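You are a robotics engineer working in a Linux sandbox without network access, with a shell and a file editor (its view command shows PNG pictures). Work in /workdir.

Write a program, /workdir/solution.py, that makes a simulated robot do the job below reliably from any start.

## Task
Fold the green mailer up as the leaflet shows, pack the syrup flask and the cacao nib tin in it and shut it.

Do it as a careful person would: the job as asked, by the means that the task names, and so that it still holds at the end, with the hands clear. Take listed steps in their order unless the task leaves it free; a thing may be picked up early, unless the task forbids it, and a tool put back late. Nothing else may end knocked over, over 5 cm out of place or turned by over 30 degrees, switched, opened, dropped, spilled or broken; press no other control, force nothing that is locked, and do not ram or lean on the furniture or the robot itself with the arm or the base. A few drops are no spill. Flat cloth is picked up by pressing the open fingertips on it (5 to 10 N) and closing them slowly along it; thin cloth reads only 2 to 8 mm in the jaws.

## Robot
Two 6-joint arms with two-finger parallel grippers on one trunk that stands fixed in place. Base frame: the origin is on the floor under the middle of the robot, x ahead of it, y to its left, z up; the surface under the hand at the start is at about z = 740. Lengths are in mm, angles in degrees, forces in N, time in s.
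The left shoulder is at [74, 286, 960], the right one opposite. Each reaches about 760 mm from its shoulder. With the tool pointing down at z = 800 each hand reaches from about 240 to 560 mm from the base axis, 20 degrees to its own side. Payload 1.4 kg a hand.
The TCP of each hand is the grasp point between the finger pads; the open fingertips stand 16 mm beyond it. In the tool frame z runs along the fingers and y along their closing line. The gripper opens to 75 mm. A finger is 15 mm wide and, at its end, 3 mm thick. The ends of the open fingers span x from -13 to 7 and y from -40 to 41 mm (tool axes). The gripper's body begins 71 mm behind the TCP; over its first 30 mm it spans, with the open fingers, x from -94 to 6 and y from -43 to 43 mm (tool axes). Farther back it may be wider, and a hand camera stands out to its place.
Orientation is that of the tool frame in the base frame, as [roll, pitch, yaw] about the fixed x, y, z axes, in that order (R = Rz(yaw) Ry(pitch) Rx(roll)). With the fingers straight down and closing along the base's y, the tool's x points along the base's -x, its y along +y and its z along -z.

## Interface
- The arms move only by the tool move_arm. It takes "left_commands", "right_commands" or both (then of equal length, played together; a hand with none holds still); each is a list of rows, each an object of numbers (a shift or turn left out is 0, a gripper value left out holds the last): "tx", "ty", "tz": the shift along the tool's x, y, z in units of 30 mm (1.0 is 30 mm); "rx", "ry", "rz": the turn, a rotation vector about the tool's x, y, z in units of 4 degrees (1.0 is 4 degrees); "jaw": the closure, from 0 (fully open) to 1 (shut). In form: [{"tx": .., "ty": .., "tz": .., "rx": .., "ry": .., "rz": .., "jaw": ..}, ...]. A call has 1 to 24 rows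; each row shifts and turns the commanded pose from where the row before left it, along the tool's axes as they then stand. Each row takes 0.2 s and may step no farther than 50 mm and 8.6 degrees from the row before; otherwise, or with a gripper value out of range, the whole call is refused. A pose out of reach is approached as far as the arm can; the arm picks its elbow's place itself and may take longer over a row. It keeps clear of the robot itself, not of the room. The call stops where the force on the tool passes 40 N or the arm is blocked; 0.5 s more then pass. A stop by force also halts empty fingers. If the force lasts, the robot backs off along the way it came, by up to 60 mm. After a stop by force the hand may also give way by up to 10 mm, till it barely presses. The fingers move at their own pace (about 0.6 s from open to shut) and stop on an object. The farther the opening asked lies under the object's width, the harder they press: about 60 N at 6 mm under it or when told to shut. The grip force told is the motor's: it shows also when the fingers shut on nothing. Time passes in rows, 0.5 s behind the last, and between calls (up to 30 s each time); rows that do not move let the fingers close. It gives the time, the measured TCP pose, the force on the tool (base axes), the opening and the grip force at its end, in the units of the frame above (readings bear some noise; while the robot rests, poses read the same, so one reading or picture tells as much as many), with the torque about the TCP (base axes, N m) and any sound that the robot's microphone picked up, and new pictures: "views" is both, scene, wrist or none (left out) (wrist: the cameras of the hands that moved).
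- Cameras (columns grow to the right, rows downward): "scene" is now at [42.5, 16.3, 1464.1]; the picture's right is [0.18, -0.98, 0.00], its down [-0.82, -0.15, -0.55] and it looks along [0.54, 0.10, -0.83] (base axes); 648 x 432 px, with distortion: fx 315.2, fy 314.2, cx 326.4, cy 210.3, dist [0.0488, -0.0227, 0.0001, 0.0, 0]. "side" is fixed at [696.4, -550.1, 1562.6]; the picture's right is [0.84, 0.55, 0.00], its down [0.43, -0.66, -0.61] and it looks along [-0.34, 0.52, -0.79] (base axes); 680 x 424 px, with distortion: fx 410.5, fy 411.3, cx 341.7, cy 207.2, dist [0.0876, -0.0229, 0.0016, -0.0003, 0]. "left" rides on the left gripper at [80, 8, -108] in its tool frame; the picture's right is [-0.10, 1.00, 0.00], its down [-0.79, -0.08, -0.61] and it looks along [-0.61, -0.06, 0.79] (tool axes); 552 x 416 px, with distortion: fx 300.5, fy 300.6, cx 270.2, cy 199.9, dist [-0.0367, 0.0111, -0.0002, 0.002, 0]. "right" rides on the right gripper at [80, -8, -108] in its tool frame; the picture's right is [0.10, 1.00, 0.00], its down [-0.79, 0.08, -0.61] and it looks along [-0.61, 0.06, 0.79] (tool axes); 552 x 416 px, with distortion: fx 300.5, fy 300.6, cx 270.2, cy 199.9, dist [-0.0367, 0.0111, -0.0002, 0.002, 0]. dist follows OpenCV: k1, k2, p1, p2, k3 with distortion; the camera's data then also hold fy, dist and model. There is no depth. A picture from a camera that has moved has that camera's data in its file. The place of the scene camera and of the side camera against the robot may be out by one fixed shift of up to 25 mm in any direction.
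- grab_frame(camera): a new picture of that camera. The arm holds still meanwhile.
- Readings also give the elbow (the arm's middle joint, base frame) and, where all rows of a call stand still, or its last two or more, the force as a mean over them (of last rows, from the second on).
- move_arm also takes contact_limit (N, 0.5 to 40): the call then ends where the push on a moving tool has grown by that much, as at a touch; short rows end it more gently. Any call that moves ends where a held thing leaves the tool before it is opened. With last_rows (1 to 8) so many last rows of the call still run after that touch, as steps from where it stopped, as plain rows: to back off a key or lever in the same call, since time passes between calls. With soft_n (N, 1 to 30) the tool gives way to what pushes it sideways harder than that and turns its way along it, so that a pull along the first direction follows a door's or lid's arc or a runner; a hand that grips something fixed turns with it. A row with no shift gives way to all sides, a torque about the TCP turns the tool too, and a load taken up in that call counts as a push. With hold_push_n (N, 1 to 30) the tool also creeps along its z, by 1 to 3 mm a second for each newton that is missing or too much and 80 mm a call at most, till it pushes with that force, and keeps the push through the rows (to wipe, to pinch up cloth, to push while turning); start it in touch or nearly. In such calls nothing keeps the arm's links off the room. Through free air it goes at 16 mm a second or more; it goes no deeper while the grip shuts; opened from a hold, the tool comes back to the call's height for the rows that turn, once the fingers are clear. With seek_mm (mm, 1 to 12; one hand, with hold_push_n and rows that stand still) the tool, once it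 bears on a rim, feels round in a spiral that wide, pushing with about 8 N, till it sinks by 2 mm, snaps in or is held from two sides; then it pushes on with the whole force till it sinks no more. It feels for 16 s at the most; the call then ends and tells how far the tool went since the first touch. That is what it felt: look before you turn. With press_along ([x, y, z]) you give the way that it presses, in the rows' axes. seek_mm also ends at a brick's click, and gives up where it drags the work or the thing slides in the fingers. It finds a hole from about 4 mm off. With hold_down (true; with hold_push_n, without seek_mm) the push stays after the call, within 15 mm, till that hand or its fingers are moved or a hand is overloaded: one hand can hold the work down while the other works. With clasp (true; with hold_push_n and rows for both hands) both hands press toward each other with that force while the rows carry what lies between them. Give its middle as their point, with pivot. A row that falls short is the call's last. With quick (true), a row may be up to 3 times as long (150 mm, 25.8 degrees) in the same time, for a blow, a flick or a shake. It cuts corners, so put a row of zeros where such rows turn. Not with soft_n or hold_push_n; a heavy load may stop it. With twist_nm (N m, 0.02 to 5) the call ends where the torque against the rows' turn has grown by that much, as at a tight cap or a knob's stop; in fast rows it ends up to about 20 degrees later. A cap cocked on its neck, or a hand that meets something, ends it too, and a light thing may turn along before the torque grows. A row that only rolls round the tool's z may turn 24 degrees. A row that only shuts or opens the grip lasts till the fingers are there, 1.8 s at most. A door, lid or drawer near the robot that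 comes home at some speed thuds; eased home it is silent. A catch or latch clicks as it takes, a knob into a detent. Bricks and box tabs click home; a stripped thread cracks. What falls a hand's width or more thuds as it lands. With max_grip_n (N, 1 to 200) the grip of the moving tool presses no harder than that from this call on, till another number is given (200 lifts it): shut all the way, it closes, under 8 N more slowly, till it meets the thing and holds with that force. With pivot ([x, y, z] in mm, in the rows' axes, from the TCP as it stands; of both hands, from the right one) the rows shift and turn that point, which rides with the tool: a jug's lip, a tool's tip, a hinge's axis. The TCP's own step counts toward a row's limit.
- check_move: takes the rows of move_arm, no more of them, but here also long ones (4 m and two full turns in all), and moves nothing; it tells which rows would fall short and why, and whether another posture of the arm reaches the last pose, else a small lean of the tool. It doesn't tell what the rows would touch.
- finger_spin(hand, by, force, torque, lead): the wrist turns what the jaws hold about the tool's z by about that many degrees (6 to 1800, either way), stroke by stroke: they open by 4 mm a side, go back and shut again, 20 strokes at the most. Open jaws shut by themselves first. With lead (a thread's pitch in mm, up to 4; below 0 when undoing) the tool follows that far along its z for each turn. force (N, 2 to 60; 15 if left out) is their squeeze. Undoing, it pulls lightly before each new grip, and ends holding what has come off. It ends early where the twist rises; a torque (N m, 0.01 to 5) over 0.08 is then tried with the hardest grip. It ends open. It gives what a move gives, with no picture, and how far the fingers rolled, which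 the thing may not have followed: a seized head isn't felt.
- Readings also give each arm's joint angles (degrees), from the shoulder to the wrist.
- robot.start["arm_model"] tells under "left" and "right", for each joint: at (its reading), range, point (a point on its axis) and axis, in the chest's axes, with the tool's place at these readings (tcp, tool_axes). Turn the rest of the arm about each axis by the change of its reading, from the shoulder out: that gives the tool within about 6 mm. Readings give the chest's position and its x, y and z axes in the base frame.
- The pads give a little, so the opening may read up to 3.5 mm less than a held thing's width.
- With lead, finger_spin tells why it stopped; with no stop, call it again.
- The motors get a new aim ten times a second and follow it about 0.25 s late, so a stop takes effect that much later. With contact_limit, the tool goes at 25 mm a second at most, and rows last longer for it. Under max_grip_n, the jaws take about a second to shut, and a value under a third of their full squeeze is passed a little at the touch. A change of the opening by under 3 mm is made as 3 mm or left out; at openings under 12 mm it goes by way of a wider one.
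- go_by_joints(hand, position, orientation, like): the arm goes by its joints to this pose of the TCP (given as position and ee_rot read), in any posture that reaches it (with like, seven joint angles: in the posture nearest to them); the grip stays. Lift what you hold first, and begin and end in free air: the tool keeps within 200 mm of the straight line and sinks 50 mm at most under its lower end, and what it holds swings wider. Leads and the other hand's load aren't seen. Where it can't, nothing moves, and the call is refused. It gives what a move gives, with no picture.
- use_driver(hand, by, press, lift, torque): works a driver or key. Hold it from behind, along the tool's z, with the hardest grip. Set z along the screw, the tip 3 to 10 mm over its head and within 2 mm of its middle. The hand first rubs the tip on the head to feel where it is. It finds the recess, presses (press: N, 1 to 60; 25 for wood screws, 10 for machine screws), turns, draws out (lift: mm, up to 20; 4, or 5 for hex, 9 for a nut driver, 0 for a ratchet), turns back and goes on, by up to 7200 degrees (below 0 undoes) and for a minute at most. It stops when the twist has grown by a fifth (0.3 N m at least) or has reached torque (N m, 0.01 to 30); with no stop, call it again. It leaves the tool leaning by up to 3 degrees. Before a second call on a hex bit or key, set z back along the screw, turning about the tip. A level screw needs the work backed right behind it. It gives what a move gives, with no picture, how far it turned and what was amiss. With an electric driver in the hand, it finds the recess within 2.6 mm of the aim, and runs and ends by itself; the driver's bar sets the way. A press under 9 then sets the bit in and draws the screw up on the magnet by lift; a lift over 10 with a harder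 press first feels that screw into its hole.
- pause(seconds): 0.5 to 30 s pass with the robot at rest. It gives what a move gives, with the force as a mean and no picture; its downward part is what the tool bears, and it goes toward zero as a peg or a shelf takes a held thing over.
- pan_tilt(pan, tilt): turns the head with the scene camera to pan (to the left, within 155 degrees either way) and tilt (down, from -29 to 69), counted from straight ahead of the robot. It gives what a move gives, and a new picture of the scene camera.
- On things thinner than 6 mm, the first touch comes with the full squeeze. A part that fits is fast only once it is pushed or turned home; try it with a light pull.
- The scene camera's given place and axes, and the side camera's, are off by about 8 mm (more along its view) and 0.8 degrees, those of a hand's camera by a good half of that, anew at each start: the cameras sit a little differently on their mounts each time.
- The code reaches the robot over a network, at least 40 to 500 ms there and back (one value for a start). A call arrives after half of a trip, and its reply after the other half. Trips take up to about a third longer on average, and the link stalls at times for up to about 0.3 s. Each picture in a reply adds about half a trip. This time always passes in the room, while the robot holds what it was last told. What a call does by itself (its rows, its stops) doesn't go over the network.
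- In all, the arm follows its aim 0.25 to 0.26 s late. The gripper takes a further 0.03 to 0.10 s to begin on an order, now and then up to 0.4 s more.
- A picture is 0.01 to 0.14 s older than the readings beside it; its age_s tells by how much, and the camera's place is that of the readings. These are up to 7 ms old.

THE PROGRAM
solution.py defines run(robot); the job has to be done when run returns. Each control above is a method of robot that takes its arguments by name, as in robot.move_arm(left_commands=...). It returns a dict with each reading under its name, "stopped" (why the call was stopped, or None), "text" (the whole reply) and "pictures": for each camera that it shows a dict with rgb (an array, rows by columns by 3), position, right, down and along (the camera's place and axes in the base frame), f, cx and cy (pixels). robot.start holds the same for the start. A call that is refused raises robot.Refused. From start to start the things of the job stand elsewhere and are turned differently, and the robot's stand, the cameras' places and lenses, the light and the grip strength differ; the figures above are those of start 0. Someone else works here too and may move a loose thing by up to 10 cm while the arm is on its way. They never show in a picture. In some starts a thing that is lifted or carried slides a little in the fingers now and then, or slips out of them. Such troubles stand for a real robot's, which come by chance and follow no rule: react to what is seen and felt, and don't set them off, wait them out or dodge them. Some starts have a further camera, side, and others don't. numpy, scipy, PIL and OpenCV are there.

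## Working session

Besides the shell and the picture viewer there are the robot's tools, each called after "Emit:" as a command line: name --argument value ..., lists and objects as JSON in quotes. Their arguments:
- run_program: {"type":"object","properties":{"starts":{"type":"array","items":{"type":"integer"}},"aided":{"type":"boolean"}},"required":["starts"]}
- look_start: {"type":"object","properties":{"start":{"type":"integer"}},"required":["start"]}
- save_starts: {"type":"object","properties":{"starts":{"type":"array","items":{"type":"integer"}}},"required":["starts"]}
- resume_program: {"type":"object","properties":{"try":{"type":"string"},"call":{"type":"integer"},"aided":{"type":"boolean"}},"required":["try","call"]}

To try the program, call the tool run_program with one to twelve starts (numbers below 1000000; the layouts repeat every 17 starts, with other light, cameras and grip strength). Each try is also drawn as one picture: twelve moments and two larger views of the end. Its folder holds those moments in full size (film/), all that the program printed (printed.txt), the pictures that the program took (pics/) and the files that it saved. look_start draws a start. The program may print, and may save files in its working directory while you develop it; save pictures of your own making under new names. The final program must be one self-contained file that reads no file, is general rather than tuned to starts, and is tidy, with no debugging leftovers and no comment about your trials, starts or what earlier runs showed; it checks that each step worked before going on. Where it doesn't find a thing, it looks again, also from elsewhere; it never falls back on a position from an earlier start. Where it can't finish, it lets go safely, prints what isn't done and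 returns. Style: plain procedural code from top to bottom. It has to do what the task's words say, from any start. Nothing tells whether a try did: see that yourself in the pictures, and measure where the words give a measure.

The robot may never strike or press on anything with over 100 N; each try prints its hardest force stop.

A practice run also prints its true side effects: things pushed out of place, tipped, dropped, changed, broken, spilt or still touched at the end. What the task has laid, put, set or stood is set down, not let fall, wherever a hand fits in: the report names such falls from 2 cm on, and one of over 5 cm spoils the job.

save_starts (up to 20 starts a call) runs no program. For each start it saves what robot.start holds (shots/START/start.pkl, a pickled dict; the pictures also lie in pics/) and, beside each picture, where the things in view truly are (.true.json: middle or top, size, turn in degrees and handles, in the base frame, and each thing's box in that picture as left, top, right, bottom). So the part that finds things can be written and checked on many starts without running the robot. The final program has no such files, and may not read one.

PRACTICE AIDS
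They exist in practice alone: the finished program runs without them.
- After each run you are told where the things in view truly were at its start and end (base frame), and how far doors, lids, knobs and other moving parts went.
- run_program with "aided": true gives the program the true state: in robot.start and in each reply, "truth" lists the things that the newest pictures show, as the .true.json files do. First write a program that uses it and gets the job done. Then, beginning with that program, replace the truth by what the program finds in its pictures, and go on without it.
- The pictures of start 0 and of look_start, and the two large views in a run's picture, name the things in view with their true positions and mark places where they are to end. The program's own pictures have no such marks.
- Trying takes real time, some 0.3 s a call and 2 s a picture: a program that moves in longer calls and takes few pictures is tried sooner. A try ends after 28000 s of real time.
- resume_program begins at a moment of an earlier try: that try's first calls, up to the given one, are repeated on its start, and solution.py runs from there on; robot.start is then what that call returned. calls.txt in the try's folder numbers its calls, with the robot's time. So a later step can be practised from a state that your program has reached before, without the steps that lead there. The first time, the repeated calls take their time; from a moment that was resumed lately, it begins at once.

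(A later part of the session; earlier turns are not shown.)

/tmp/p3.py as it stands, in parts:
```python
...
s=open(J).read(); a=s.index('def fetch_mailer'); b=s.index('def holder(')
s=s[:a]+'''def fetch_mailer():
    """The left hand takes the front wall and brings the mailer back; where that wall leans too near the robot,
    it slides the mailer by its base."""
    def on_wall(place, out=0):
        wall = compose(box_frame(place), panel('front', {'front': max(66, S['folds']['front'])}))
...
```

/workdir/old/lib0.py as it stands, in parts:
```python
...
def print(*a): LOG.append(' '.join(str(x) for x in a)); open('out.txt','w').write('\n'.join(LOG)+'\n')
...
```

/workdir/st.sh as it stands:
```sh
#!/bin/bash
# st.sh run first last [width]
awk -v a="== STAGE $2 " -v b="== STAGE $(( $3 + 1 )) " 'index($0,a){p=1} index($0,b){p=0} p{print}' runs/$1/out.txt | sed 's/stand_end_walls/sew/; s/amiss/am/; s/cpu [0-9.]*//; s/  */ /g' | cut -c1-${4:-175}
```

```bash
cd /workdir; ./st.sh 051_start151 3 3 200 | head -90
```

```text
== STAGE 3 raise_end_walls call 33 t 76.1 real 208
34 t78 park:21 l(-251 -178 195) lag(-1 2 0) F(1 0 0) o0 r(379 79 194) lag(0 1 1) F(1 -1 -1) o0 | 
35 SURVEY straighten:176 (358 41 -112) true (365 48 741 -111 0) am 0.00 | 
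36 t83 drag:140 l(-151 -3 104) lag(1 3 -1) F(0 -3 0) o0 r(152 1 105) lag(-2 -1 -3) F(2 -1 0) o0 | 
37 t84 drag:141 l(-153 2 21) lag(3 -2 -3) F(0 -1 -1) o0 r(151 1 21) lag(-1 -1 -4) F(0 0 1) o0 | 
38 t86 drag:142 l(-152 2 6) lag(2 -2 -3) F(1 1 10) o0 r(150 1 4) lag(0 -1 -1) F(-1 0 8) o0 | 
39 t88 drag:144 l(-98 -41 6) lag(2 -11 -3) F(-3 2 6) o0 r(173 83 3) lag(-2 3 0) F(1 -2 8) o0 | box=(368 11 742 -91 0)
40 t89 drag:146 l(-94 -45 6) lag(0 -17 -3) F(-3 4 5) o0 r(173 86 3) lag(-3 3 0) F(1 -3 8) o0 | box=(367 9 742 -90 0)
41 t91 drag:147 l(-94 -45 113) lag(1 0 4) F(-1 2 -1) o0 r(171 86 111) lag(2 0 2) F(1 -1 0) o0 | 
42 t95 park:21 l(-251 -178 192) lag(0 2 3) F(0 0 0) o0 r(378 82 192) lag(1 -1 3) F(0 0 -1) o0 | 
43 SURVEY straighten:176 (358 2 -91) true (367 9 742 -90 0) am 0.00 | 
44 t99 drag:140 l(-154 -4 103) lag(4 4 0) F(-1 -3 -1) o0 r(152 0 104) lag(-2 0 -2) F(0 -1 -1) o0 | 
45 t100 drag:141 l(-151 1 18) lag(1 -1 -1) F(0 -1 0) o0 r(149 4 20) lag(1 -4 -2) F(0 -1 1) o0 | 
46 t102 drag:142 l(-150 2 5) lag(0 -2 -2) F(0 0 11) o0 r(150 3 4) lag(0 -3 -1) F(2 -1 6) o0 | 
47 t104 drag:144 l(-149 0 6) lag(2 -14 -3) F(-1 3 10) o0 r(156 6 3) lag(-5 12 0) F(0 -4 8) o0 | box=(368 8 742 -89 0)
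48 t104 drag:146 l(-147 -11 6) lag(2 -17 -3) F(0 5 8) o0 r(154 16 3) lag(-8 13 0) F(2 -5 9) o0 | box=(368 8 741 -85 0)
49 t106 drag:147 l(-152 -14 110) lag(5 3 6) F(2 2 0) o0 r(153 17 110) lag(2 -1 4) F(0 0 -2) o0 | box=(367 8 742 -85 0)
50 t110 park:21 l(-335 -77 192) lag(-1 2 3) F(-1 -1 -1) o0 r(342 -60 193) lag(1 -2 2) F(0 2 1) o0 | 
51 SURVEY straighten:176 (359 1 -87) true (367 8 742 -85 0) am 0.00 | 
52 t114 lift_blank:247 l(-1 1 42) lag(1 -1 -2) F(0 0 1) o66 | 
53 t116 lift_blank:248 l(0 1 7) lag(0 -1 -2) F(0 1 16) o66 | box=(367 8 741 -85 0)
54 t118 scoop:223 r(246 1 23) lag(-2 -6 -3) F(1 0 1) o40 | 
55 t120 scoop:225 r(244 -4 1) lag(-1 -1 -3) F(1 -2 7) o40 | 
56 t122 scoop:227 r(236 -4 16) lag(-1 -1 1) F(2 0 0) o40 | Rlin=2 Rtop=2 Rwal=4
57 t125 scoop:229 r(248 -3 3) lag(-4 -2 -1) F(1 1 3) o40 | Rwal=0
58 t127 scoop:231 r(221 -3 5) lag(0 -2 -2) F(2 1 0) o40 | Rwal=4
59 t128 scoop:233 r(215 -3 5) lag(0 -2 -2) F(3 1 1) o40 | 
60 t129 lift_blank:252 r(201 10 28) lag(0 0 4) F(1 2 -3) o40 | Rlin=5 Rtop=6 Rwal=11
61 t131 lift_blank:253 r(199 11 32) lag(2 -1 -1) F(-2 -1 0) o2 | box=(367 7 741 -85 0) Rlin=8 Rtop=8
62 t134 lift_blank:259 l(-93 -107 330) lag(-1 0 3) F(1 1 1) o75 | box=(367 7 742 -85 0)
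63 t138 lift_blank:260 r(169 -37 218) lag(0 -1 4) F(1 1 -1) o2 | box=(361 35 945 -96 47) Rlin=-1 Rtop=-1 back=3 Rwal=3
64 t139 lift_blank:263 l(-76 -31 249) lag(1 0 -4) F(0 -1 1) o75 | box=(361 35 946 -96 47)
65 t141 lift_blank:264 l(-77 -27 249) lag(3 2 2) F(-2 1 0) o2 | box=(367 35 951 -100 47) back=1 Rwal=7
66 t143 lift_blank:269 r(169 -37 218) lag(0 -2 3) F(0 -1 0) o40 | Rwal=4
67 t147 lift_blank:270 r(376 -100 201) lag(0 -1 -1) F(0 1 1) o40 | 
68 t150 fold_back_wall:289 l(-21 -1 53) lag(-3 -2 2) F(-1 -1 2) o2 | box=(396 5 850 -44 43) front=26 back=17 lid=12
69 t154 fold_back_wall:291 l(-52 3 -31) lag(28 -6 31) F(1 -5 10) o2 | box=(476 115 763 -41 22) syrup=(515 386 751 -9 0) Lwal=2 front=103 back=22 lid=0 Rwal=2
70 t157 fold_back_wall:292 l(-22 -12 -8) lag(-2 9 8) F(-4 -1 0) o2 | box=(384 -4 794 -46 26) front=32 back=19
71 t158 fold_back_wall:293 l(-24 -6 -3) lag(1 4 3) F(0 0 -1) o10 | box=(395 9 762 -48 21) Lwal=0 front=43 back=21
72 t161 fold_front_wall:308 l(29 -63 117) lag(1 2 4) F(-1 0 0) o10 | box=(394 8 759 -48 18) back=18
73 t163 fold_front_wall:309 l(29 -63 118) lag(2 2 3) F(0 0 0) o0 | 
 WITHDRAW the left hand missed the card
75 
76 t164 withdraw:886 l(29 -64 117) lag(-1 1 0) F(0 -1 1) o0 | 
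77 t165 withdraw:887 l(29 -64 117) lag(-1 1 0) F(0 1 0) o0 | 
78 t166 withdraw:888 l(29 -84 173) lag(3 1 5) F(0 0 -1) o0 | 
79 t167 withdraw:889 l(30 -85 172) lag(2 2 6) F(1 1 0) o0 | 
80 t171 withdraw:891 l(-345 -48 194) lag(3 -1 1) F(0 2 1) o0 | 
81 t172 withdraw:891 r(338 -90 194) lag(-2 1 1) F(0 1 0) o40 | 
84 t177 view_from:41 l(-116 -73 207) lag(2 1 3) F(-1 -1 0) o0 | 
86 t181 park:21 l(-505 -101 209) lag(-1 2 1) F(0 0 0) o0 | 
87 t185 view_from:41 r(104 -84 210) lag(2 -1 0) F(2 -1 -2) o40 | 
89 t189 park:21 r(489 -161 209) lag(3 3 1) F(-2 -2 -1) o40 | 
89 SURVEY straighten:176 (359 1 -87) true (394 8 759 -48 18) am 0.42 | 
 WITHDRAW the mailer is not seen as expected
91 
92 t193 withdraw:891 r(338 -90 195) lag(-1 1 0) F(1 2 2) o40 | 
93 t195 withdraw:891 l(-342 -48 195) lag(-1 -1 0) F(0 0 0) o0 | 
96 t201 view_from:41 l(-117 -78 208) lag(3 5 2) F(-2 -2 -1) o0 | 
98 t204 park:21 l(-505 -96 209) lag(-1 -3 1) F(1 -2 -1) o0 | 
99 t209 view_from:41 r(105 -84 209) lag(1 -1 1) F(2 -1 -1) o40 | 
101 t212 park:21 r(492 -156 207) lag(1 -2 3) F(0 1 0) o40 | 
101 SURVEY straighten:176 (359 1 -87) true (394 8 759 -48 18) am 0.41 | 
 WITHDRAW the mailer is not seen as expected
103 
104 t217 withdraw:891 r(337 -88 195) lag(-1 -1 0) F(0 -1 1) o40 | 
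105 t219 withdraw:891 l(-341 -47 195) lag(-2 -2 0) F(0 0 0) o0 | 
108 t224 view_from:41 l(-114 -70 213) lag(1 -2 -3) F(-1 -2 -1) o0 | 
110 t228 park:21 l(-503 -102 206) lag(-2 2 4) F(2 -2 -2) o0 | 
111 t232 view_from:41 r(105 -83 209) lag(1 -2 1) F(2 -2 -2) o40 | 
113 t235 park:21 r(492 -157 209) lag(0 -2 1) F(-3 -1 -1) o40 | 
113 SURVEY straighten:176 (359 1 -87) true (394 8 759 -48 18) am 0.41 | 
 WITHDRAW the mailer is not seen as expected
115 
116 t240 withdraw:891 r(339 -90 194) lag(-3 1 1) F(0 1 1) o40 | 
117 t242 withdraw:891 l(-344 -51 194) lag(1 2 1) F(-1 -1 0) o0 | 
 WITHDRAW the mailer is not seen as expected
119 
== END t 241.9 real 905
```

```bash
cd /workdir; cat > dp.py <<'EOF'
import re,sys,glob,numpy as np
def Rz(a): a=np.radians(a); return np.array([[np.cos(a),-np.sin(a),0],[np.sin(a),np.cos(a),0],[0,0,1]])
def Rx(a): a=np.radians(a); return np.array([[1,0,0],[0,np.cos(a),-np.sin(a)],[0,np.sin(a),np.cos(a)]])
N=lambda s:np.array(s.split(),float)
for f in sorted(sum([glob.glob('runs/%s_start*/out.txt'%a) for a in sys.argv[1:]],[])):
    box=None; o=[]; tr={}
    for l in open(f):
        if 'STAGE 4' in l: break
        m=re.search(r'SURVEY \S+ \(([^)]*)\) true \(([^)]*)\)',l)
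        if m and not o: place=N(m[1]); box=N(m[2]); off=box[:2]-place[:2]
        m=re.search(r'box=\(([^)]*)\)',l)
        if m: box=N(m[1])
        for k,v in re.findall(r'\b(front|back|lid|tuck|Rwal)=(-?\d+)',l.split('|')[-1]): tr[k]=int(v)
        m=re.search(r'(lift_blank|fold_back_wall):(\d+) l\(([^)]*)\).* o(\d+)',l)
        if m and box[4]>15:
            p=Rz(place[2])@N(m[3])+[*(place[:2]+off),740]
            q=(Rz(box[3])@Rx(-box[4])).T@(p-box[:3])
            if len(o)<2: o.append('[x%.0f d%.0f n%.0f o%s box %s w%s]'%(q[0],q[1]+56.5,q[2],m[4],box.astype(int),tr.get('Rwal')))
            elif m[1][0]=='f' and len(o)<4: o.append('f%s b%s t%d'%(tr.get('front',0),tr.get('back'),box[4]))
    print(f[5:8],f[14:-8],*o)
EOF
python3 dp.py 050 051
```

```text
050 102 [x-39 d10 n7 o74 box [343  25 950 -98  47] w4] [x-39 d8 n-2 o2 box [ 351   24  956 -102   48] w7] f3 b46 t67 f-2 b137 t138
050 129 [x-40 d6 n1 o75 box [334  24 948 -99  47] w3] [x-38 d6 n-5 o2 box [ 341   24  955 -102   48] w5] f4 b45 t67 f-4 b137 t138
050 137 [x-43 d10 n9 o75 box [350  33 949 -96  47] w4] [x-42 d9 n-2 o2 box [ 362   32  957 -100   47] w6] f3 b46 t68 f-3 b137 t138
050 140 [x-39 d2 n8 o75 box [359  22 948 -97  47] w4] [x-39 d5 n-2 o2 box [ 367   22  955 -101   47] w6] f5 b44 t65 f-4 b137 t138
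050 142 [x-44 d8 n9 o75 box [342  28 947 -96  47] w4] [x-41 d8 n-2 o2 box [ 352   28  956 -101   47] w6] f3 b45 t67 f-3 b137 t138
050 143 [x-42 d9 n9 o75 box [347  30 947 -97  47] w4] [x-43 d11 n1 o33 box [351  30 951 -98  47] w4] f4 b44 t66 f-4 b137 t138
050 144 [x-42 d11 n8 o75 box [344  29 949 -96  47] w3] [x-41 d12 n5 o33 box [347  29 951 -98  47] w6] f5 b43 t65 f-3 b137 t138
050 148 [x-44 d11 n5 o75 box [340  28 950 -97  47] w4] [x-46 d12 n2 o33 box [343  27 952 -98  47] w6] f3 b45 t67 f-3 b137 t137
050 149 [x-41 d11 n14 o75 box [349  27 947 -95  47] w1] [x-43 d13 n5 o33 box [355  27 953 -97  47] w3] f4 b45 t67 f-4 b137 t139
050 150 [x-46 d13 n1 o75 box [342  30 950 -97  48] w4] [x-46 d13 n-5 o2 box [ 349   30  957 -100   48] w8] f3 b45 t67 f-3 b137 t137
050 151 [x-46 d6 n7 o75 box [359  34 949 -95  47] w3] [x-44 d7 n-2 o2 box [366  33 955 -99  47] w6] f10 b38 t60 f-6 b137 t139
050 152 [x-40 d10 n7 o75 box [340  28 949 -97  48] w4] [x-39 d9 n-4 o2 box [ 350   27  957 -101   47] w7] f3 b46 t67 f-3 b137 t138
051 102 [x-40 d7 n3 o74 box [346  24 949 -98  47] w5] [x-41 d6 n-1 o2 box [ 352   24  955 -102   47] w8] f3 b45 t67 f-3 b137 t138
051 149 [x-40 d11 n10 o75 box [350  28 948 -94  48] w1] [x-41 d12 n5 o33 box [355  28 953 -97  47] w4] f3 b46 t67 f-4 b137 t138
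051 151 [x-44 d2 n5 o75 box [361  35 946 -96  47] w3] [x-42 d2 n-3 o2 box [ 367   35  951 -100   47] w7] f26 b17 t43 f103 b22 t22
051 171 [x-42 d9 n8 o75 box [353  30 948 -96  47] w3] [x-41 d10 n-0 o2 box [ 362   30  956 -100   47] w5] f3 b45 t67 f-4 b137 t138
051 172 [x-38 d7 n9 o75 box [342  27 948 -97  47] w3] [x-38 d9 n-3 o2 box [ 352   26  957 -101   47] w6] f3 b45 t67 f-3 b137 t138
051 173 [x-41 d16 n14 o75 box [336  27 949 -95  47] w4] [x-40 d15 n11 o34 box [341  26 952 -99  47] w10] f3 b46 t67 f-3 b137 t138
051 174 [x-41 d7 n3 o75 box [358  25 949 -97  47] w4] [x-40 d7 n-3 o2 box [ 365   24  956 -101   47] w7] f4 b45 t67 f-4 b137 t138
051 175 [x-41 d9 n3 o75 box [350  32 950 -96  48] w4] [x-40 d8 n-2 o2 box [ 358   31  956 -100   47] w8] f3 b44 t67 f-3 b137 t138
051 176 [x-42 d9 n9 o75 box [343  29 948 -97  48] w4] [x-42 d9 n-4 o2 box [ 353   28  956 -101   48] w8] f3 b45 t67 f-3 b137 t138
051 181 [x-42 d12 n8 o75 box [331  35 948 -96  47] w4] [x-41 d10 n1 o2 box [ 339   34  955 -100   47] w8] f3 b46 t67 f-3 b137 t137
051 184 [x-40 d7 n4 o75 box [344  35 949 -97  47] w4] [x-39 d7 n0 o2 box [ 349   35  955 -100   47] w9] f3 b45 t67 f-3 b137 t138
051 186 [x-38 d9 n3 o75 box [340  29 949 -98  48] w4] [x-39 d9 n-6 o2 box [ 349   28  957 -101   48] w6] f3 b46 t68 f-3 b137 t138
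```

```bash
cd /workdir; ./st.sh 051_start102 8 8 200 | head -40; grep -n "" runs/051_start151/calls.txt | sed -n 62,72p | cut -c1-300
```

```text
== STAGE 8 close_right_wall call 134 t 294.8 real 1193
135 SURVEY close_right_wall:608 (378 8 -89) true (376 2 741 -90 0) am 0.00 back 43/44 front 54/54 Rwal 58/59 Rtop -4/-1 Rlin 4/-1 Lbe 75/73 Lfe 80/78 | 
136 t301 hold:380 r(38 -10 46) lag(4 0 -6) F(0 0 1) o30 | 
137 t304 hold:381 r(37 -3 11) lag(1 0 -8) F(1 -1 23) o30 | 
138 t308 sweep_ear:403 l(-126 46 41) lag(1 -1 1) F(-1 -3 0) o0 | 
139 t309 sweep_ear:404 l(-99 39 40) lag(-1 3 1) F(0 1 -1) o0 | Lbe=88
140 t311 sweep_ear:409 l(-61 59 32) lag(3 0 -1) F(0 -3 1) o0 | Lbe=153 back=40
141 t314 sweep_ear:410 l(-201 18 79) lag(1 2 1) F(0 1 0) o0 | Lbe=84 back=45
142 SURVEY close_right_wall:618 (379 8 -89) true (376 2 741 -90 0) am 0.00 back 43/45 front 54/54 Lbe 87/84 Lfe 77/78 | 
143 t316 sweep_ear:403 l(-127 -43 43) lag(2 -2 -1) F(0 0 1) o0 | 
144 t317 sweep_ear:404 l(-101 -41 43) lag(1 0 -2) F(0 -1 -1) o0 | Lfe=84
145 t319 sweep_ear:409 l(-60 -63 30) lag(2 4 0) F(-1 2 1) o0 | Lfe=168 front=52
146 t322 sweep_ear:410 l(-199 -21 80) lag(-1 1 0) F(1 -2 1) o0 | Lfe=89 front=54
147 SURVEY close_right_wall:618 (379 8 -89) true (376 2 741 -90 0) am 0.00 back 43/45 front 54/54 Lbe 87/84 Lfe 92/89 | 
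148 t325 close_right_wall:619 l(-123 -1 122) lag(3 1 3) F(0 0 -1) o0 | 
149 t326 draw_wall:470 l(-78 64 102) lag(4 0 -2) F(0 1 0) o24 | 
150 t328 draw_wall:471 l(-77 66 71) lag(3 -2 -1) F(-1 0 4) o24 | back=43
151 t330 draw_wall:472 l(-76 17 61) lag(2 9 5) F(0 1 3) o24 | Lbe=88 back=86
152 t332 draw_wall:474 l(-76 11 92) lag(1 5 3) F(0 0 0) o24 | Lbe=84 back=64
153 t332 draw_wall:470 l(-76 -48 101) lag(2 -1 -1) F(0 1 -1) o24 | 
154 t334 draw_wall:471 l(-75 -46 73) lag(1 -3 -3) F(-1 0 4) o24 | Lfe=93 front=56
155 t335 draw_wall:472 l(-76 -22 65) lag(2 -4 1) F(0 1 4) o24 | front=76
156 t337 draw_wall:474 l(-77 -28 97) lag(1 6 3) F(0 1 -1) o24 | Lfe=89 front=70
157 t339 unhold:387 r(52 -24 149) lag(-2 -3 1) F(1 0 -1) o30 | 
158 t342 close_right_wall:624 r(217 -12 164) lag(-2 -2 1) F(-1 0 0) o30 | 
159 SURVEY close_right_wall:625 (378 8 -89) true (376 2 741 -90 0) am 0.00 back 63/64 front 71/70 | 
160 t345 sew:494 l(-73 2 101) lag(1 -2 -3) F(-1 1 0) o75 roll 0.1/0.0 | 
161 t347 sew:496 l(-75 1 70) lag(3 -1 0) F(-1 0 9) o75 roll 1.5/2.5 | box=(376 2 742 -90 0) Lfe=91 front=68
162 t349 sew:501 l(-82 -37 54) lag(10 37 16) F(0 -3 14) o75 roll -9.5/2.5 | box=(375 2 747 -91 6) Lfe=87 back=71 front=42
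163 t351 sew:507 l(-102 -49 7) lag(31 49 58) F(0 -2 2) o46 roll -9.4/1.3 | box=(392 -58 791 -131 60) Rwal=56 Lfe=84 front=55
165 SURVEY sew:508 (378 8 -89) true (392 -58 791 -131 60) am 0.27 back 80/71 front 82/55 | 
 WITHDRAW the mailer is not seen as expected
167 
168 t358 withdraw:886 l(-98 -47 10) lag(0 -1 0) F(0 1 0) o46 | 
169 t359 withdraw:887 l(-99 -47 10) lag(1 -1 0) F(1 0 0) o46 | 
170 t361 withdraw:888 l(-133 -47 73) lag(1 2 1) F(1 0 -1) o46 | back=60
171 t362 withdraw:889 l(-134 -49 162) lag(2 5 3) F(0 0 -1) o46 | 
172 t366 withdraw:891 l(-333 -83 193) lag(0 0 2) F(1 -1 -1) o46 | 
173 t367 withdraw:886 r(197 -18 184) lag(-1 0 0) F(0 0 1) o30 | 
174 t368 withdraw:887 r(197 -18 184) lag(-1 0 0) F(-1 -1 1) o30 | 
62:62 134.4 s move_arm
63:63 137.6 s move_arm
64:64 139.4 s move_arm
65:65 141.4 s move_arm
66:66 142.8 s move_arm
67:67 146.9 s move_arm
68:68 150.1 s move_arm
69:69 153.8 s move_arm
70:70 157.4 s move_arm
71:71 158.4 s move_arm
72:72 161.1 s move_arm
```

```bash
cd /workdir; python3 sew2.py 050 | cut -c1-200 | head -30; ls bak; grep -n -A28 "^def stand_end_walls" bak/job.py | head -50
```

```text
050102 y-1 T[x-76 y0 z68 F8 r1 b67 f70 d9/13] [g46 x-76 z64 F14 r-0 b74 f79 d2/9] [g32 x-75 z57 F12 r-4 b71 f89 d-11/15] [g26 x-74 z53 F13 r-10 b64 f92 d-19/11]
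050102 y7 T[x-74 y10 z69 F10 r2 b64 f70 d15/3] [g46 x-73 z64 F13 r0 b82 f71 d15/-4]
050102 y4 T[x-73 y4 z70 F9 r1 b64 f70 d9/9] [g46 x-72 z64 F14 r0 b79 f76 d9/4] [g33 x-71 z62 F14 r6 b79 f86 d12/-1] [g25 x-70 z59 F14 r2 b84 f85 d7/0] [g21 x-69 z58 F15 r4 b85 f87 d9/-3] True
050129 y5 T[x-74 y6 z69 F8 r2 b63 f70 d10/7] [g45 x-73 z65 F15 r1 b77 f73 d10/-4] [g32 x-72 z62 F17 r5 b80 f80 d10/-5] [g24 x-70 z60 F15 r8 b83 f83 d10/-7] [g21 x-69 z59 F15 r10 b85 f83 d11/-9]
050129 y3 T[x-76 y3 z69 F12 r1 b65 f70 d10/10] [g45 x-75 z64 F14 r0 b78 f75 d8/3] [g32 x-73 z62 F16 r6 b80 f84 d8/1] [g24 x-72 z60 F15 r7 b84 f85 d8/-2] [g20 x-71 z59 F14 r10 b85 f86 d9/-4] True
050137 y8 T[x-74 y12 z71 F10 r3 b60 f70 d13/1] [g46 x-72 z67 F14 r2 b78 f70 d14/-8]
050137 y2 T[x-71 y7 z72 F9 r2 b64 f68 d13/4] [g46 x-71 z68 F14 r3 b76 f72 d11/-5]
050137 y0 T[x-73 y1 z72 F11 r1 b64 f70 d7/12] [g45 x-72 z67 F14 r2 b77 f80 d7/8] [g32 x-72 z64 F16 r4 b82 f85 d9/4] [g28 x-70 z62 F17 r3 b84 f85 d8/3] [g21 x-69 z61 F18 r4 b87 f87 d7/1] True
050140 y4 T[x-74 y4 z71 F9 r1 b66 f71 d11/10] [g45 x-73 z67 F13 r1 b80 f78 d12/3] [g32 x-72 z64 F16 r5 b82 f86 d10/3] [g28 x-72 z62 F13 r3 b85 f85 d9/2] [g24 x-72 z61 F15 r5 b87 f87 d11/-0] True
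050142 y4 T[x-74 y5 z70 F11 r1 b64 f70 d10/8] [g45 x-72 z66 F14 r1 b79 f75 d13/-2] [g32 x-71 z64 F14 r7 b81 f83 d14/-5] [g25 x-70 z61 F16 r7 b85 f85 d13/-5] [g21 x-68 z61 F15 r10 b86 f86 d14/-8] True
050143 y5 T[x-71 y7 z72 F10 r2 b64 f70 d12/6] [g46 x-71 z69 F14 r2 b78 f72 d15/-7]
050143 y2 T[x-71 y5 z72 F12 r2 b66 f70 d13/8] [g46 x-69 z69 F14 r1 b79 f72 d12/-3]
050143 y0 T[x-73 y1 z72 F10 r2 b66 f70 d9/12] [g45 x-71 z68 F14 r1 b79 f82 d10/9] [g32 x-69 z66 F17 r2 b82 f88 d8/8] [g29 x-69 z63 F16 r-2 b86 f87 d6/9] True
050144 y6 T[x-73 y10 z68 F10 r3 b63 f70 d15/3] [g46 x-73 z63 F14 r1 b80 f68 d14/-9]
050144 y2 T[x-72 y3 z69 F9 r2 b66 f68 d11/8] [g45 x-73 z63 F12 r1 b79 f75 d10/2]
050144 y0 T[x-73 y-2 z68 F8 r1 b66 f70 d6/15] [g46 x-74 z63 F13 r1 b78 f80 d8/10] [g33 x-72 z60 F15 r3 b81 f86 d7/6] [g26 x-71 z57 F14 r1 b85 f87 d5/7] True
050148 y3 T[x-72 y9 z71 F12 r2 b61 f70 d11/4] [g46 x-71 z66 F15 r1 b76 f72 d10/-4] [g32 x-70 z63 F16 r4 b80 f79 d11/-6] [g24 x-70 z60 F16 r6 b84 f82 d10/-6] [g24 x-69 z60 F16 r8 b83 f83 d10/-6]
050148 y3 T[x-73 y3 z70 F10 r1 b64 f70 d9/10] [g45 x-72 z66 F14 r1 b78 f72 d10/-3]
050148 y1 T[x-72 y3 z70 F10 r2 b64 f70 d9/10] [g45 x-72 z65 F14 r0 b78 f76 d8/4] [g32 x-71 z63 F15 r7 b80 f86 d9/2] [g24 x-70 z60 F15 r4 b85 f85 d7/1] [g20 x-69 z59 F16 r5 b87 f87 d9/-1] True
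050149 y6 T[x-73 y5 z70 F9 r2 b64 f69 d11/7] [g46 x-73 z67 F13 r2 b77 f72 d11/-4]
050149 y5 T[x-74 y1 z70 F9 r2 b64 f69 d7/11] [g46 x-73 z66 F14 r1 b78 f75 d7/4]
050149 y0 T[x-75 y-2 z70 F9 r1 b66 f70 d6/15] [g45 x-74 z65 F13 r0 b77 f82 d3/14] [g32 x-73 z62 F15 r1 b81 f88 d2/11] [g27 x-72 z61 F14 r-2 b84 f88 d0/12] True
050150 y10 T[x-73 y15 z73 F9 r3 b62 f71 d18/-1] [g46 x-72 z70 F14 r2 b79 f71 d19/-11]
050150 y2 T[x-72 y8 z73 F9 r3 b65 f71 d15/6] [g45 x-72 z69 F16 r2 b78 f74 d14/-4]
050150 y0 T[x-75 y2 z72 F9 r2 b65 f71 d9/12] [g45 x-74 z68 F14 r1 b77 f82 d8/9] [g32 x-73 z65 F17 r1 b82 f87 d10/5] [g28 x-72 z63 F17 r-2 b85 f87 d9/5] True
050151 y5 T[x-72 y8 z70 F8 r2 b62 f72 d11/7] [g46 x-72 z65 F15 r2 b78 f69 d10/-6]
050151 y1 T[x-72 y2 z70 F9 r1 b64 f69 d8/10] [g45 x-72 z66 F15 r2 b76 f76 d8/2] [g32 x-69 z63 F15 r5 b80 f80 d8/-2] [g24 x-69 z60 F14 r6 b84 f82 d8/-4] [g20 x-68 z59 F14 r10 b85 f84 d9/-6]
050151 y1 T[x-74 y5 z70 F9 r2 b63 f72 d9/10] [g45 x-72 z66 F15 r2 b75 f74 d7/-1]
050151 y-1 T[x-72 y1 z71 F9 r1 b63 f72 d5/14] [g46 x-72 z66 F14 r2 b74 f76 d6/2] [g32 x-70 z63 F15 r4 b80 f80 d7/-1] [g24 x-69 z60 F14 r6 b83 f82 d6/-3] [g24 x-67 z60 F14 r10 b82 f84 d7/-3]
050152 y6 T[x-75 y7 z70 F9 r1 b64 f70 d12/6] [g46 x-74 z66 F15 r1 b77 f74 d11/-2] [g32 x-72 z63 F16 r4 b82 f80 d11/-4] [g24 x-70 z61 F15 r6 b84 f84 d10/-5] [g20 x-69 z60 F14 r10 b85 f86 d11/-6] True
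050
arms.py
cams.py
eyes.py
harness.py
job.py
mailer.py
461:def stand_end_walls():
462-    """Both left fingers press on the tops of the left ears and close till both end walls are nearly upright:
463-    any farther, and a lining lands on them; less far, and it lands on the ears. The lower finger raises its wall
464-    the more, so a roll of the hand evens them out."""
465-    go('left', rail('left', 120, 125, yaw=-60), rail('left', 72, 98, y=S['rail']), gap=75)
466-    bias = near('left', rail('left', 72, 82, y=S['rail']), tolerance=1.5, tries=2, mask=(0, 1, 0))
467-    go('left', *(shifted(rail('left', 72, z, down, y=S['rail']), bias) for z, down in ((74, 0), (68, 8))), step=6)
468-    S['folds'].update(front=82, back=80)
469-    gap, y, rise = 46, S['rail'] - 4, 0
470-    for _ in range(7):
471-        z, down = np.interp(gap, [19, 50], [58, 66]), np.interp(gap, [19, 50], [17, 12])
472-        goal = rail('left', 72, z, down, 1.5, y - .8 * rise, roll=np.clip(-57 * rise / (gap + 6), -12, 12))
473-        go('left', shifted(goal, bias), step=1.5, gap=gap, gradual=True, rest=1)
474-        folds = survey(scan=ENDS)
475-        back, front = (folds[end] - S['upright'] for end in ENDS)
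476-        if max(abs(back), abs(front)) < 1.8 or back < -18 or front < -13:
477-            break
478-        gap = np.clip(gap + max(-13, .95 * (front + back)), 16, 50)
479-        rise = np.clip(rise + .6 * (front - back), -7, 7)
480-    if max(abs(back), abs(front)) > 2.7:
481-        lift_rails()
482-        S['rail'] = np.clip(S['rail'] + np.clip(.5 * (front - back), -4, 4), -3, 11)
483-        raise Setback('the end walls do not stand upright')
484-
485-
486-def wrapping(hand, lean, x, z, inward=0, down=0, gap=58):
487-    s, R = -side(hand), rot(0, 20) @ pad(hand, lean)
488-    return at((s * x, -14, z), R, (-s * inward, 0, -down), finger(R, (s, 0, -.5), gap))
489-
```

```bash
cd /workdir; sed -i 's/if len(o)<2: o.append(.*/if m[1][0]=="l": o.append("[d%.0f n%.0f o%s]"%(q[1]+56.5,q[2],m[4]))/; s/elif m\[1\]\[0\]==.f. and len(o)<4: /elif sum(x[0]=="f" for x in o)<2: /' dp.py; python3 dp.py 049 050 051 | grep -E "o3[0-9]"; ./st.sh 051_start186 9 9 190 | sed -n 1,200p | grep -n -E "!!|WITHDRAW|SURVEY|sink_tabs|wrap" | cut -c1-210 | head -50
```

```text
049 111 [d12 n4 o75] [d13 n4 o34] [d9 n6 o75] [d7 n-1 o2] f3 b46 t67 f-3 b137 t138
049 113 [d12 n4 o75] [d13 n4 o33] [d10 n6 o75] [d8 n-1 o2] f4 b45 t67 f-4 b137 t139
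049 122 [d15 n9 o75] [d16 n12 o34] [d12 n9 o75] [d13 n7 o33] [d10 n12 o75] [d12 n5 o33] [d5 n12 o74] [d2 n2 o2] f6 b42 t64 f-4 b137 t138
049 124 [d11 n6 o75] [d13 n5 o33] [d9 n7 o75] [d7 n-0 o2] f4 b45 t66 f-4 b137 t138
050 143 [d9 n9 o75] [d11 n1 o33] [d7 n5 o75] [d6 n-3 o2] f4 b44 t66 f-4 b137 t138
050 144 [d11 n8 o75] [d12 n5 o33] [d10 n7 o75] [d11 n4 o33] [d4 n9 o75] [d3 n-0 o2] f5 b43 t65 f-3 b137 t138
050 148 [d11 n5 o75] [d12 n2 o33] [d10 n6 o75] [d7 n-2 o2] f3 b45 t67 f-3 b137 t137
050 149 [d11 n14 o75] [d13 n5 o33] [d8 n12 o74] [d6 n1 o2] f4 b45 t67 f-4 b137 t139
051 149 [d11 n10 o75] [d12 n5 o33] [d9 n10 o75] [d7 n1 o2] f3 b46 t67 f-4 b137 t138
051 173 [d16 n14 o75] [d15 n11 o34] [d14 n11 o74] [d14 n10 o34] [d9 n12 o75] [d8 n2 o2] f3 b46 t67 f-3 b137 t138
2:172 SURVEY close_left_wall:635 (371 6 -89) true (365 2 741 -90 0) am 0.00 Lwal -2/0 Ltop 1/1 Llin 3/1 back 89/88 front 87/88 Lfe 87/85 Lbe 85/81 | 
20:190 SURVEY close_left_wall:648 (375 2 -89) true (368 -1 741 -90 0) am 0.00 Lwal 36/84 | 
22:192 t409 wrap:543 l(-125 -14 51) lag(0 0 -1) F(-1 1 -1) o58 | Lwal=88
23:193 t410 wrap:544 l(-102 -19 51) lag(3 5 3) F(-3 -2 0) o58 | Llin=11 Ltop=45 Lwal=90
24:194 t411 wrap:544 l(-97 -20 54) lag(1 6 3) F(-3 0 0) o58 | 
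25:195 t413 wrap:545 l(-100 -27 50) lag(2 13 5) F(-3 -1 2) o58 | Llin=16 Ltop=100
26:196 t416 wrap:549 l(-97 -19 14) lag(1 5 -1) F(1 -1 2) o35 | Llin=57
27:197 t416 wrap:550 l(-97 -18 13) lag(1 4 0) F(0 -1 1) o35 | 
28:198 t417 wrap:550 l(-98 -19 12) lag(2 9 1) F(0 -2 1) o35 | 
29:199 t418 wrap:550 l(-99 -17 11) lag(3 12 3) F(-1 -3 2) o35 | 
30:200 t420 wrap:553 l(-93 -15 13) lag(2 10 1) F(2 0 2) o8 | box=(369 -1 741 -90 0) Llin=111 Ltop=69
31:201 t422 sink_tabs:570 l(-87 -14 12) lag(-4 9 2) F(2 2 19) o9 | 
32:202 t423 sink_tabs:572 l(-87 -14 12) lag(-4 9 2) F(2 0 20) o8 | 
33:203 t425 sink_tabs:572 l(-87 -14 12) lag(-4 9 2) F(2 1 20) o8 | 
34:204 t426 sink_tabs:572 l(-87 -14 12) lag(-4 9 2) F(2 1 21) o8 | 
35:205 t428 sink_tabs:573 l(-93 -13 12) lag(3 5 3) F(1 0 0) o30 | Llin=109
36:206 t431 sink_tabs:574 l(-151 -10 131) lag(1 0 -1) F(-1 -1 1) o30 | 
37:207 SURVEY roll_wall:598 (376 2 -90) true (369 -1 741 -90 0) am 0.00 Lwal 89/90 Ltop 58/69 Llin 89/109 | 
43:213 t447 sink_tabs:570 l(-86 47 77) lag(-4 -55 -64) F(-2 0 1) o0 | box=(379 -7 742 -95 0) !! stopped in row 6 (left hand): the force on the tool passed its limit at 44 N (the readings are fr
44:214 t450 sink_tabs:570 l(-86 50 77) lag(-4 -58 -64) F(0 0 4) o0 | box=(380 -7 742 -95 0) !! stopped in row 12 (left hand): the force on the tool passed its limit at 44 N (the readings are fr
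45:215 t452 sink_tabs:572 l(-85 51 77) lag(-5 -59 -64) F(1 -1 3) o0 | box=(381 -7 742 -96 0) !! stopped in row 6 (left hand): the force on the tool passed its limit at 45 N (the readings are fr
46:216 t454 sink_tabs:572 l(-85 54 77) lag(-5 -62 -64) F(0 0 2) o0 | box=(382 -7 741 -97 0) !! stopped in row 6 (left hand): the force on the tool passed its limit at 44 N (the readings are fro
47:217 t456 sink_tabs:572 l(-84 58 78) lag(-6 -66 -65) F(-1 0 2) o0 | box=(383 -7 742 -97 0) !! stopped in row 6 (left hand): the force on the tool passed its limit at 43 N (the readings are fr
48:218 t458 sink_tabs:572 l(-81 61 78) lag(-9 -69 -65) F(-1 0 2) o0 | box=(384 -7 742 -98 0) lid=-4 !! stopped in row 8 (left hand): the force on the tool passed its limit at 42 N (the readings
49:219 t460 sink_tabs:572 l(-80 64 78) lag(-10 -72 -65) F(0 0 1) o0 | box=(385 -7 742 -98 0) !! stopped in row 7 (left hand): the force on the tool passed its limit at 42 N (the readings are fr
50:220 t462 sink_tabs:572 l(-77 68 79) lag(-13 -76 -66) F(-1 0 0) o0 | box=(386 -7 742 -99 0) !! stopped in row 8 (left hand): the arm was blocked; the commanded pose is now the measured one
51:221 t464 sink_tabs:573 l(-84 -10 16) lag(-6 2 -1) F(0 0 3) o30 | box=(386 -11 742 -99 0)
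52:222 t466 sink_tabs:574 l(-149 -17 123) lag(-1 7 7) F(0 1 0) o30 | box=(384 -11 742 -98 0)
53:223 SURVEY roll_wall:598 (391 -7 -98) true (384 -11 742 -98 0) am 0.00 Lwal 89/90 Ltop 84/70 Llin 94/108 | 
57:227 t480 roll_wall:592 l(-97 -16 77) lag(7 8 -64) F(0 1 1) o36 | box=(387 -15 742 -100 0) Llin=69 Ltop=49 Lbe=85 Lfe=88 !! stopped in row 11 (left hand): the force on the tool passed its lim
58: WITHDRAW stopped in row 11 (left hand): the force on the tool passed its limit at 40 N (the readings are from after the stop); the commanded pose is now the measured one
72:242 SURVEY close_left_wall:635 (393 -10 -99) true (387 -15 741 -99 0) am 0.00 Lwal 52/52 Ltop 52/49 Llin 68/66 back 89/88 front 86/87 Lfe 88/85 Lbe 88/85 | 
81:251 SURVEY close_left_wall:635 (383 6 -93) true (377 2 741 -94 0) am 0.00 Lwal 49/49 Ltop 56/54 Llin 68/65 back 89/88 front 85/87 Lfe 90/85 Lbe 88/84 | 
86:256 t526 wrap:543 l(-124 -14 51) lag(-1 0 -1) F(-1 2 -1) o58 | Llin=62 Lwal=61
87:257 t528 wrap:544 l(-98 -16 52) lag(-1 2 2) F(-1 2 -1) o58 | Lwal=88 Lbe=89 Lfe=89
88:258 t530 wrap:545 l(-104 -23 47) lag(6 9 8) F(-3 -2 1) o58 | Llin=69 Ltop=60 Lwal=84
89:259 t532 wrap:549 l(-97 -21 10) lag(1 7 3) F(1 0 2) o35 | box=(378 4 741 -93 0) Llin=85 Ltop=75 Lwal=88
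90:260 t533 wrap:550 l(-99 -20 10) lag(3 6 3) F(1 0 0) o35 | 
91:261 t534 wrap:550 l(-100 -19 11) lag(4 12 5) F(0 -2 -1) o35 | box=(378 4 742 -93 0)
92:262 t534 wrap:550 l(-100 -16 12) lag(4 14 6) F(0 -1 -1) o35 | box=(378 4 742 -94 0)
93:263 t536 wrap:553 l(-92 -11 13) lag(1 9 5) F(0 0 0) o8 | box=(379 2 742 -94 0) Llin=109 Ltop=71 Lwal=90
94:264 t538 sink_tabs:570 l(-87 -9 12) lag(-4 7 6) F(1 3 18) o8 | box=(379 2 741 -94 0)
95:265 t540 sink_tabs:572 l(-86 -7 12) lag(-5 5 6) F(1 3 16) o9 | 
96:266 t541 sink_tabs:572 l(-87 -7 11) lag(-4 5 7) F(1 3 16) o9 | Llin=100 Ltop=80 !! click, click
97:267 t543 sink_tabs:572 l(-87 -9 7) lag(-4 7 11) F(1 4 12) o9 | 
98:268 t545 sink_tabs:573 l(-94 -12 11) lag(4 4 4) F(0 0 -1) o30 | 
99:269 t548 sink_tabs:574 l(-149 -9 130) lag(-1 -1 0) F(0 -2 0) o30 | 
100:270 SURVEY roll_wall:598 (386 6 -93) true (379 2 741 -94 0) am 0.00 Lwal 89/90 Ltop 42/80 Llin 90/99 | 
```

```bash
cd /workdir; ./st.sh 051_start186 9 9 190 | sed -n 37,43p;  ./st.sh 051_start186 9 9 190 | sed -n 53,57p; for f in runs/05[01]_start*/out.txt; do awk -v n=${f:5:12} '/^== STAGE/{s=$3} /wrap:/{w=$0} /sink_tabs/&&!p{p=1; split(w,a,"|"); o=substr(a[1],index(a[1],"("))  "|" a[2]} /sink_tabs/&&/click/{c=c+1; k=k" "substr($0,index($0,"F("),12)} /SURVEY roll_wall/{print n,s,o,"clicks",c,k; p=0;c=0;k=""}' $f; done | sed 's/box=([^)]*)//; s/_start//' | cut -c1-150
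```

```text
207 SURVEY roll_wall:598 (376 2 -90) true (369 -1 741 -90 0) am 0.00 Lwal 89/90 Ltop 58/69 Llin 89/109 | 
208 t434 seat_wall:582 l(-68 -2 102) lag(2 -1 -2) F(1 0 -2) o0 | 
209 t438 seat_wall:583 l(-68 0 71) lag(2 -3 1) F(1 2 26) o0 | 
210 t441 seat_wall:584 l(-150 -12 127) lag(0 2 3) F(0 2 0) o0 | 
211 t444 roll_wall:592 l(-97 42 71) lag(7 -50 -58) F(-13 -6 28) o35 | box=(375 -7 741 -94 0)
212 t446 roll_wall:593 l(-79 46 75) lag(-11 -54 -62) F(-7 -6 25) o0 | box=(376 -7 741 -94 0)
213 t447 sink_tabs:570 l(-86 47 77) lag(-4 -55 -64) F(-2 0 1) o0 | box=(379 -7 742 -95 0) !! stopped in row 6 (left hand): the force on the tool passed its limit at 44 N (the readings are fr
223 SURVEY roll_wall:598 (391 -7 -98) true (384 -11 742 -98 0) am 0.00 Lwal 89/90 Ltop 84/70 Llin 94/108 | 
224 t470 seat_wall:582 l(-65 -16 86) lag(-1 13 14) F(0 0 0) o0 | box=(384 -10 742 -98 0)
225 t474 seat_wall:583 l(-65 -16 68) lag(-1 13 4) F(0 3 28) o0 | box=(384 -11 742 -98 0) Llin=107 Ltop=71
226 t477 seat_wall:584 l(-146 -21 117) lag(-4 11 13) F(-1 -1 1) o0 | box=(384 -10 742 -98 0) Llin=63 Ltop=52 Lwal=52 Lfe=85
227 t480 roll_wall:592 l(-97 -16 77) lag(7 8 -64) F(0 1 1) o36 | box=(387 -15 742 -100 0) Llin=69 Ltop=49 Lbe=85 Lfe=88 !! stopped in row 11 (left hand): the force on the tool passed its lim
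050102 8 (90 -15 14) lag(1 5 -1) F(0 -2 1) o8 |  Rlin=110 Rtop=70 Lbe=89 Lfe=98 clicks 1  F(-2 1 16) o
050129 8 (88 -15 13) lag(3 1 0) F(-3 1 0) o8 |  Rlin=102 Rtop=78 Lfe=94 Lbe=90 clicks 1  F(-1 0 21) o
050129 9 (-93 -16 13) lag(2 12 2) F(1 -1 2) o8 |  Ltop=72 Llin=108 clicks 1  F(1 1 19) o9
050137 8 (90 -15 12) lag(1 13 3) F(-1 0 1) o8 |  Rlin=109 Lfe=93 Lbe=95 Rtop=71 clicks 1  F(-2 1 17) o
050137 9 (-89 -15 14) lag(-2 1 -1) F(1 -1 0) o8 |  Llin=108 Ltop=72 clicks 1  F(1 1 22) o9
050140 8 (90 -15 12) lag(1 1 1) F(0 0 -1) o8 |  Rlin=110 Lfe=88 Rtop=70 clicks 1  F(-2 0 18) o
050140 9 (-93 -14 14) lag(2 13 0) F(1 -1 -1) o8 |  Llin=108 Ltop=72 clicks 1  F(1 0 18) o9
050142 8 (89 -16 13) lag(2 2 0) F(-1 -1 0) o8 |  Rlin=108 Rtop=72 Lbe=88 Lfe=95 clicks 1  F(-1 1 20) o
050142 9 (-93 -16 12) lag(2 13 3) F(0 -1 -1) o8 |  Llin=106 Ltop=74 clicks 1  F(2 1 21) o9
050143 8 (92 -13 13) lag(-1 12 1) F(0 -1 1) o8 |  Rlin=110 Rtop=70 Lbe=90 Lfe=93 clicks 1  F(-1 1 19) o
050143 9 (-92 -15 12) lag(1 6 5) F(1 -1 0) o8 |  Llin=108 Ltop=73 clicks 1  F(2 1 19) o9
050144 8 (91 -15 12) lag(0 12 2) F(-1 0 1) o8 |  Lbe=97 Lfe=95 Rtop=71 Rlin=110 clicks 1  F(-1 0 19) o
050144 9 (-89 -14 12) lag(-2 0 1) F(2 1 0) o8 |  Llin=108 Ltop=72 clicks 1  F(2 2 17) o9
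050148 8 (91 -15 13) lag(0 8 3) F(-1 -1 0) o8 |  Rlin=108 Lbe=89 Rtop=72 clicks 1  F(0 0 19) o9
050148 9 (-92 -16 13) lag(1 13 3) F(1 -1 1) o8 |  Llin=110 Ltop=70 clicks 1  F(2 0 20) o9
050149 8 (89 -13 14) lag(2 -1 -1) F(-1 0 -1) o8 |  Lfe=88 Lbe=86 Rtop=69 Rlin=111 clicks 1  F(-1 1 18) o
050149 9 (-93 -14 12) lag(2 13 2) F(1 -2 1) o8 |  Llin=109 Ltop=71 clicks 1  F(3 -1 18) o
050150 8 (89 -13 14) lag(2 7 1) F(0 0 0) o8 |  Rlin=111 Rtop=69 Lfe=92 Lbe=91 clicks 1  F(-2 1 20) o
050150 9 (-92 -15 16) lag(1 1 -3) F(0 0 0) o8 | Ltop=71 Llin=109 clicks 0 
050152 8 (90 -16 13) lag(1 6 -2) F(-1 0 2) o8 |  Rlin=109 Rtop=71 Lbe=90 Lfe=95 clicks 1  F(-1 0 16) o
050152 9 (-92 -15 13) lag(1 10 1) F(0 -1 0) o8 |  Llin=107 Ltop=73 clicks 0 
051149 8 (89 -16 15) lag(2 2 -2) F(-1 -1 2) o8 |  Lfe=84 Lbe=82 Rtop=71 Rlin=109 clicks 1  F(-1 1 18) o
051149 9 (-93 -15 13) lag(2 6 1) F(1 -1 0) o8 |  Llin=111 Ltop=69 clicks 1  F(1 1 18) o9
051171 8 (92 -13 14) lag(-1 10 5) F(0 0 0) o8 |  Rlin=111 Lfe=89 Rtop=69 Lbe=90 clicks 1  F(-2 1 16) o
051171 9 (-89 -15 13) lag(-2 9 2) F(0 -1 0) o8 |  Llin=108 Ltop=72 clicks 1  F(2 1 17) o9
051172 8 (90 -12 13) lag(1 5 1) F(-1 -1 -1) o8 |  Rlin=111 Rtop=69 Lbe=87 Lfe=90 clicks 1  F(-1 0 20) o
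051172 9 (-92 -15 11) lag(1 10 2) F(-2 -2 1) o9 |  Llin=111 Ltop=69 clicks 1  F(1 0 18) o9
051173 8 (92 -16 13) lag(-1 9 4) F(0 -2 2) o8 |  Lbe=86 Lfe=88 Rtop=71 Rlin=109 clicks 1  F(-2 1 17) o
051173 9 (-91 -15 13) lag(0 8 3) F(1 0 0) o8 |  Llin=106 Ltop=74 clicks 1  F(2 0 19) o9
051174 8 (90 -15 14) lag(1 1 -1) F(0 0 2) o8 |  Rlin=111 Lfe=84 Rtop=70 Lbe=81 clicks 1  F(-1 2 17) o
051174 9 (-92 -14 13) lag(1 10 2) F(0 -1 1) o8 |  Llin=109 Ltop=71 clicks 0 
051175 8 (92 -15 13) lag(-1 10 1) F(0 -2 0) o8 |  Lfe=93 Lbe=87 Rtop=69 Rlin=111 clicks 1  F(-2 2 16) o
051175 9 (-91 -17 13) lag(0 3 0) F(-1 -1 1) o8 |  Llin=108 Ltop=72 clicks 1  F(2 0 18) o9
051176 8 (88 -10 13) lag(3 3 3) F(-1 0 0) o8 |  Rlin=110 Rtop=70 Lbe=90 Lfe=94 clicks 1  F(-2 0 20) o
051176 9 (-90 -15 14) lag(-1 4 -3) F(0 -1 2) o8 |  Llin=106 Ltop=75 clicks 1  F(1 1 22) o9
051181 8 (90 -17 14) lag(1 3 -1) F(-1 0 2) o8 | Rlin=109 Rtop=71 clicks 1  F(-1 1 18) o
051181 9 (-91 -15 13) lag(0 1 0) F(-1 0 2) o8 |  Ltop=71 Llin=109 clicks 1  F(0 2 19) o9
051184 8 (91 -15 13) lag(0 8 1) F(0 -2 2) o8 |  Rlin=110 Rtop=70 Lbe=88 clicks 1  F(-2 1 20) o
051184 9 (-93 -14 13) lag(2 10 2) F(1 0 0) o8 |  Ltop=72 Llin=109 clicks 1  F(1 0 22) o9
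051186 8 (92 -17 13) lag(-1 3 0) F(-1 0 2) o8 |  Rlin=108 Rtop=72 Lfe=87 clicks 1  F(0 0 21) o9
051186 9 (-93 -15 13) lag(2 10 1) F(2 0 2) o8 |  Llin=111 Ltop=69 clicks 0 
051186 9 (-93 -15 13) lag(2 10 1) F(2 0 2) o8 |  Llin=111 Ltop=69 clicks 0 
051186 9 (-92 -11 13) lag(1 9 5) F(0 0 0) o8 |  Llin=109 Ltop=71 Lwal=90 clicks 1  F(1 3 16) o9
```

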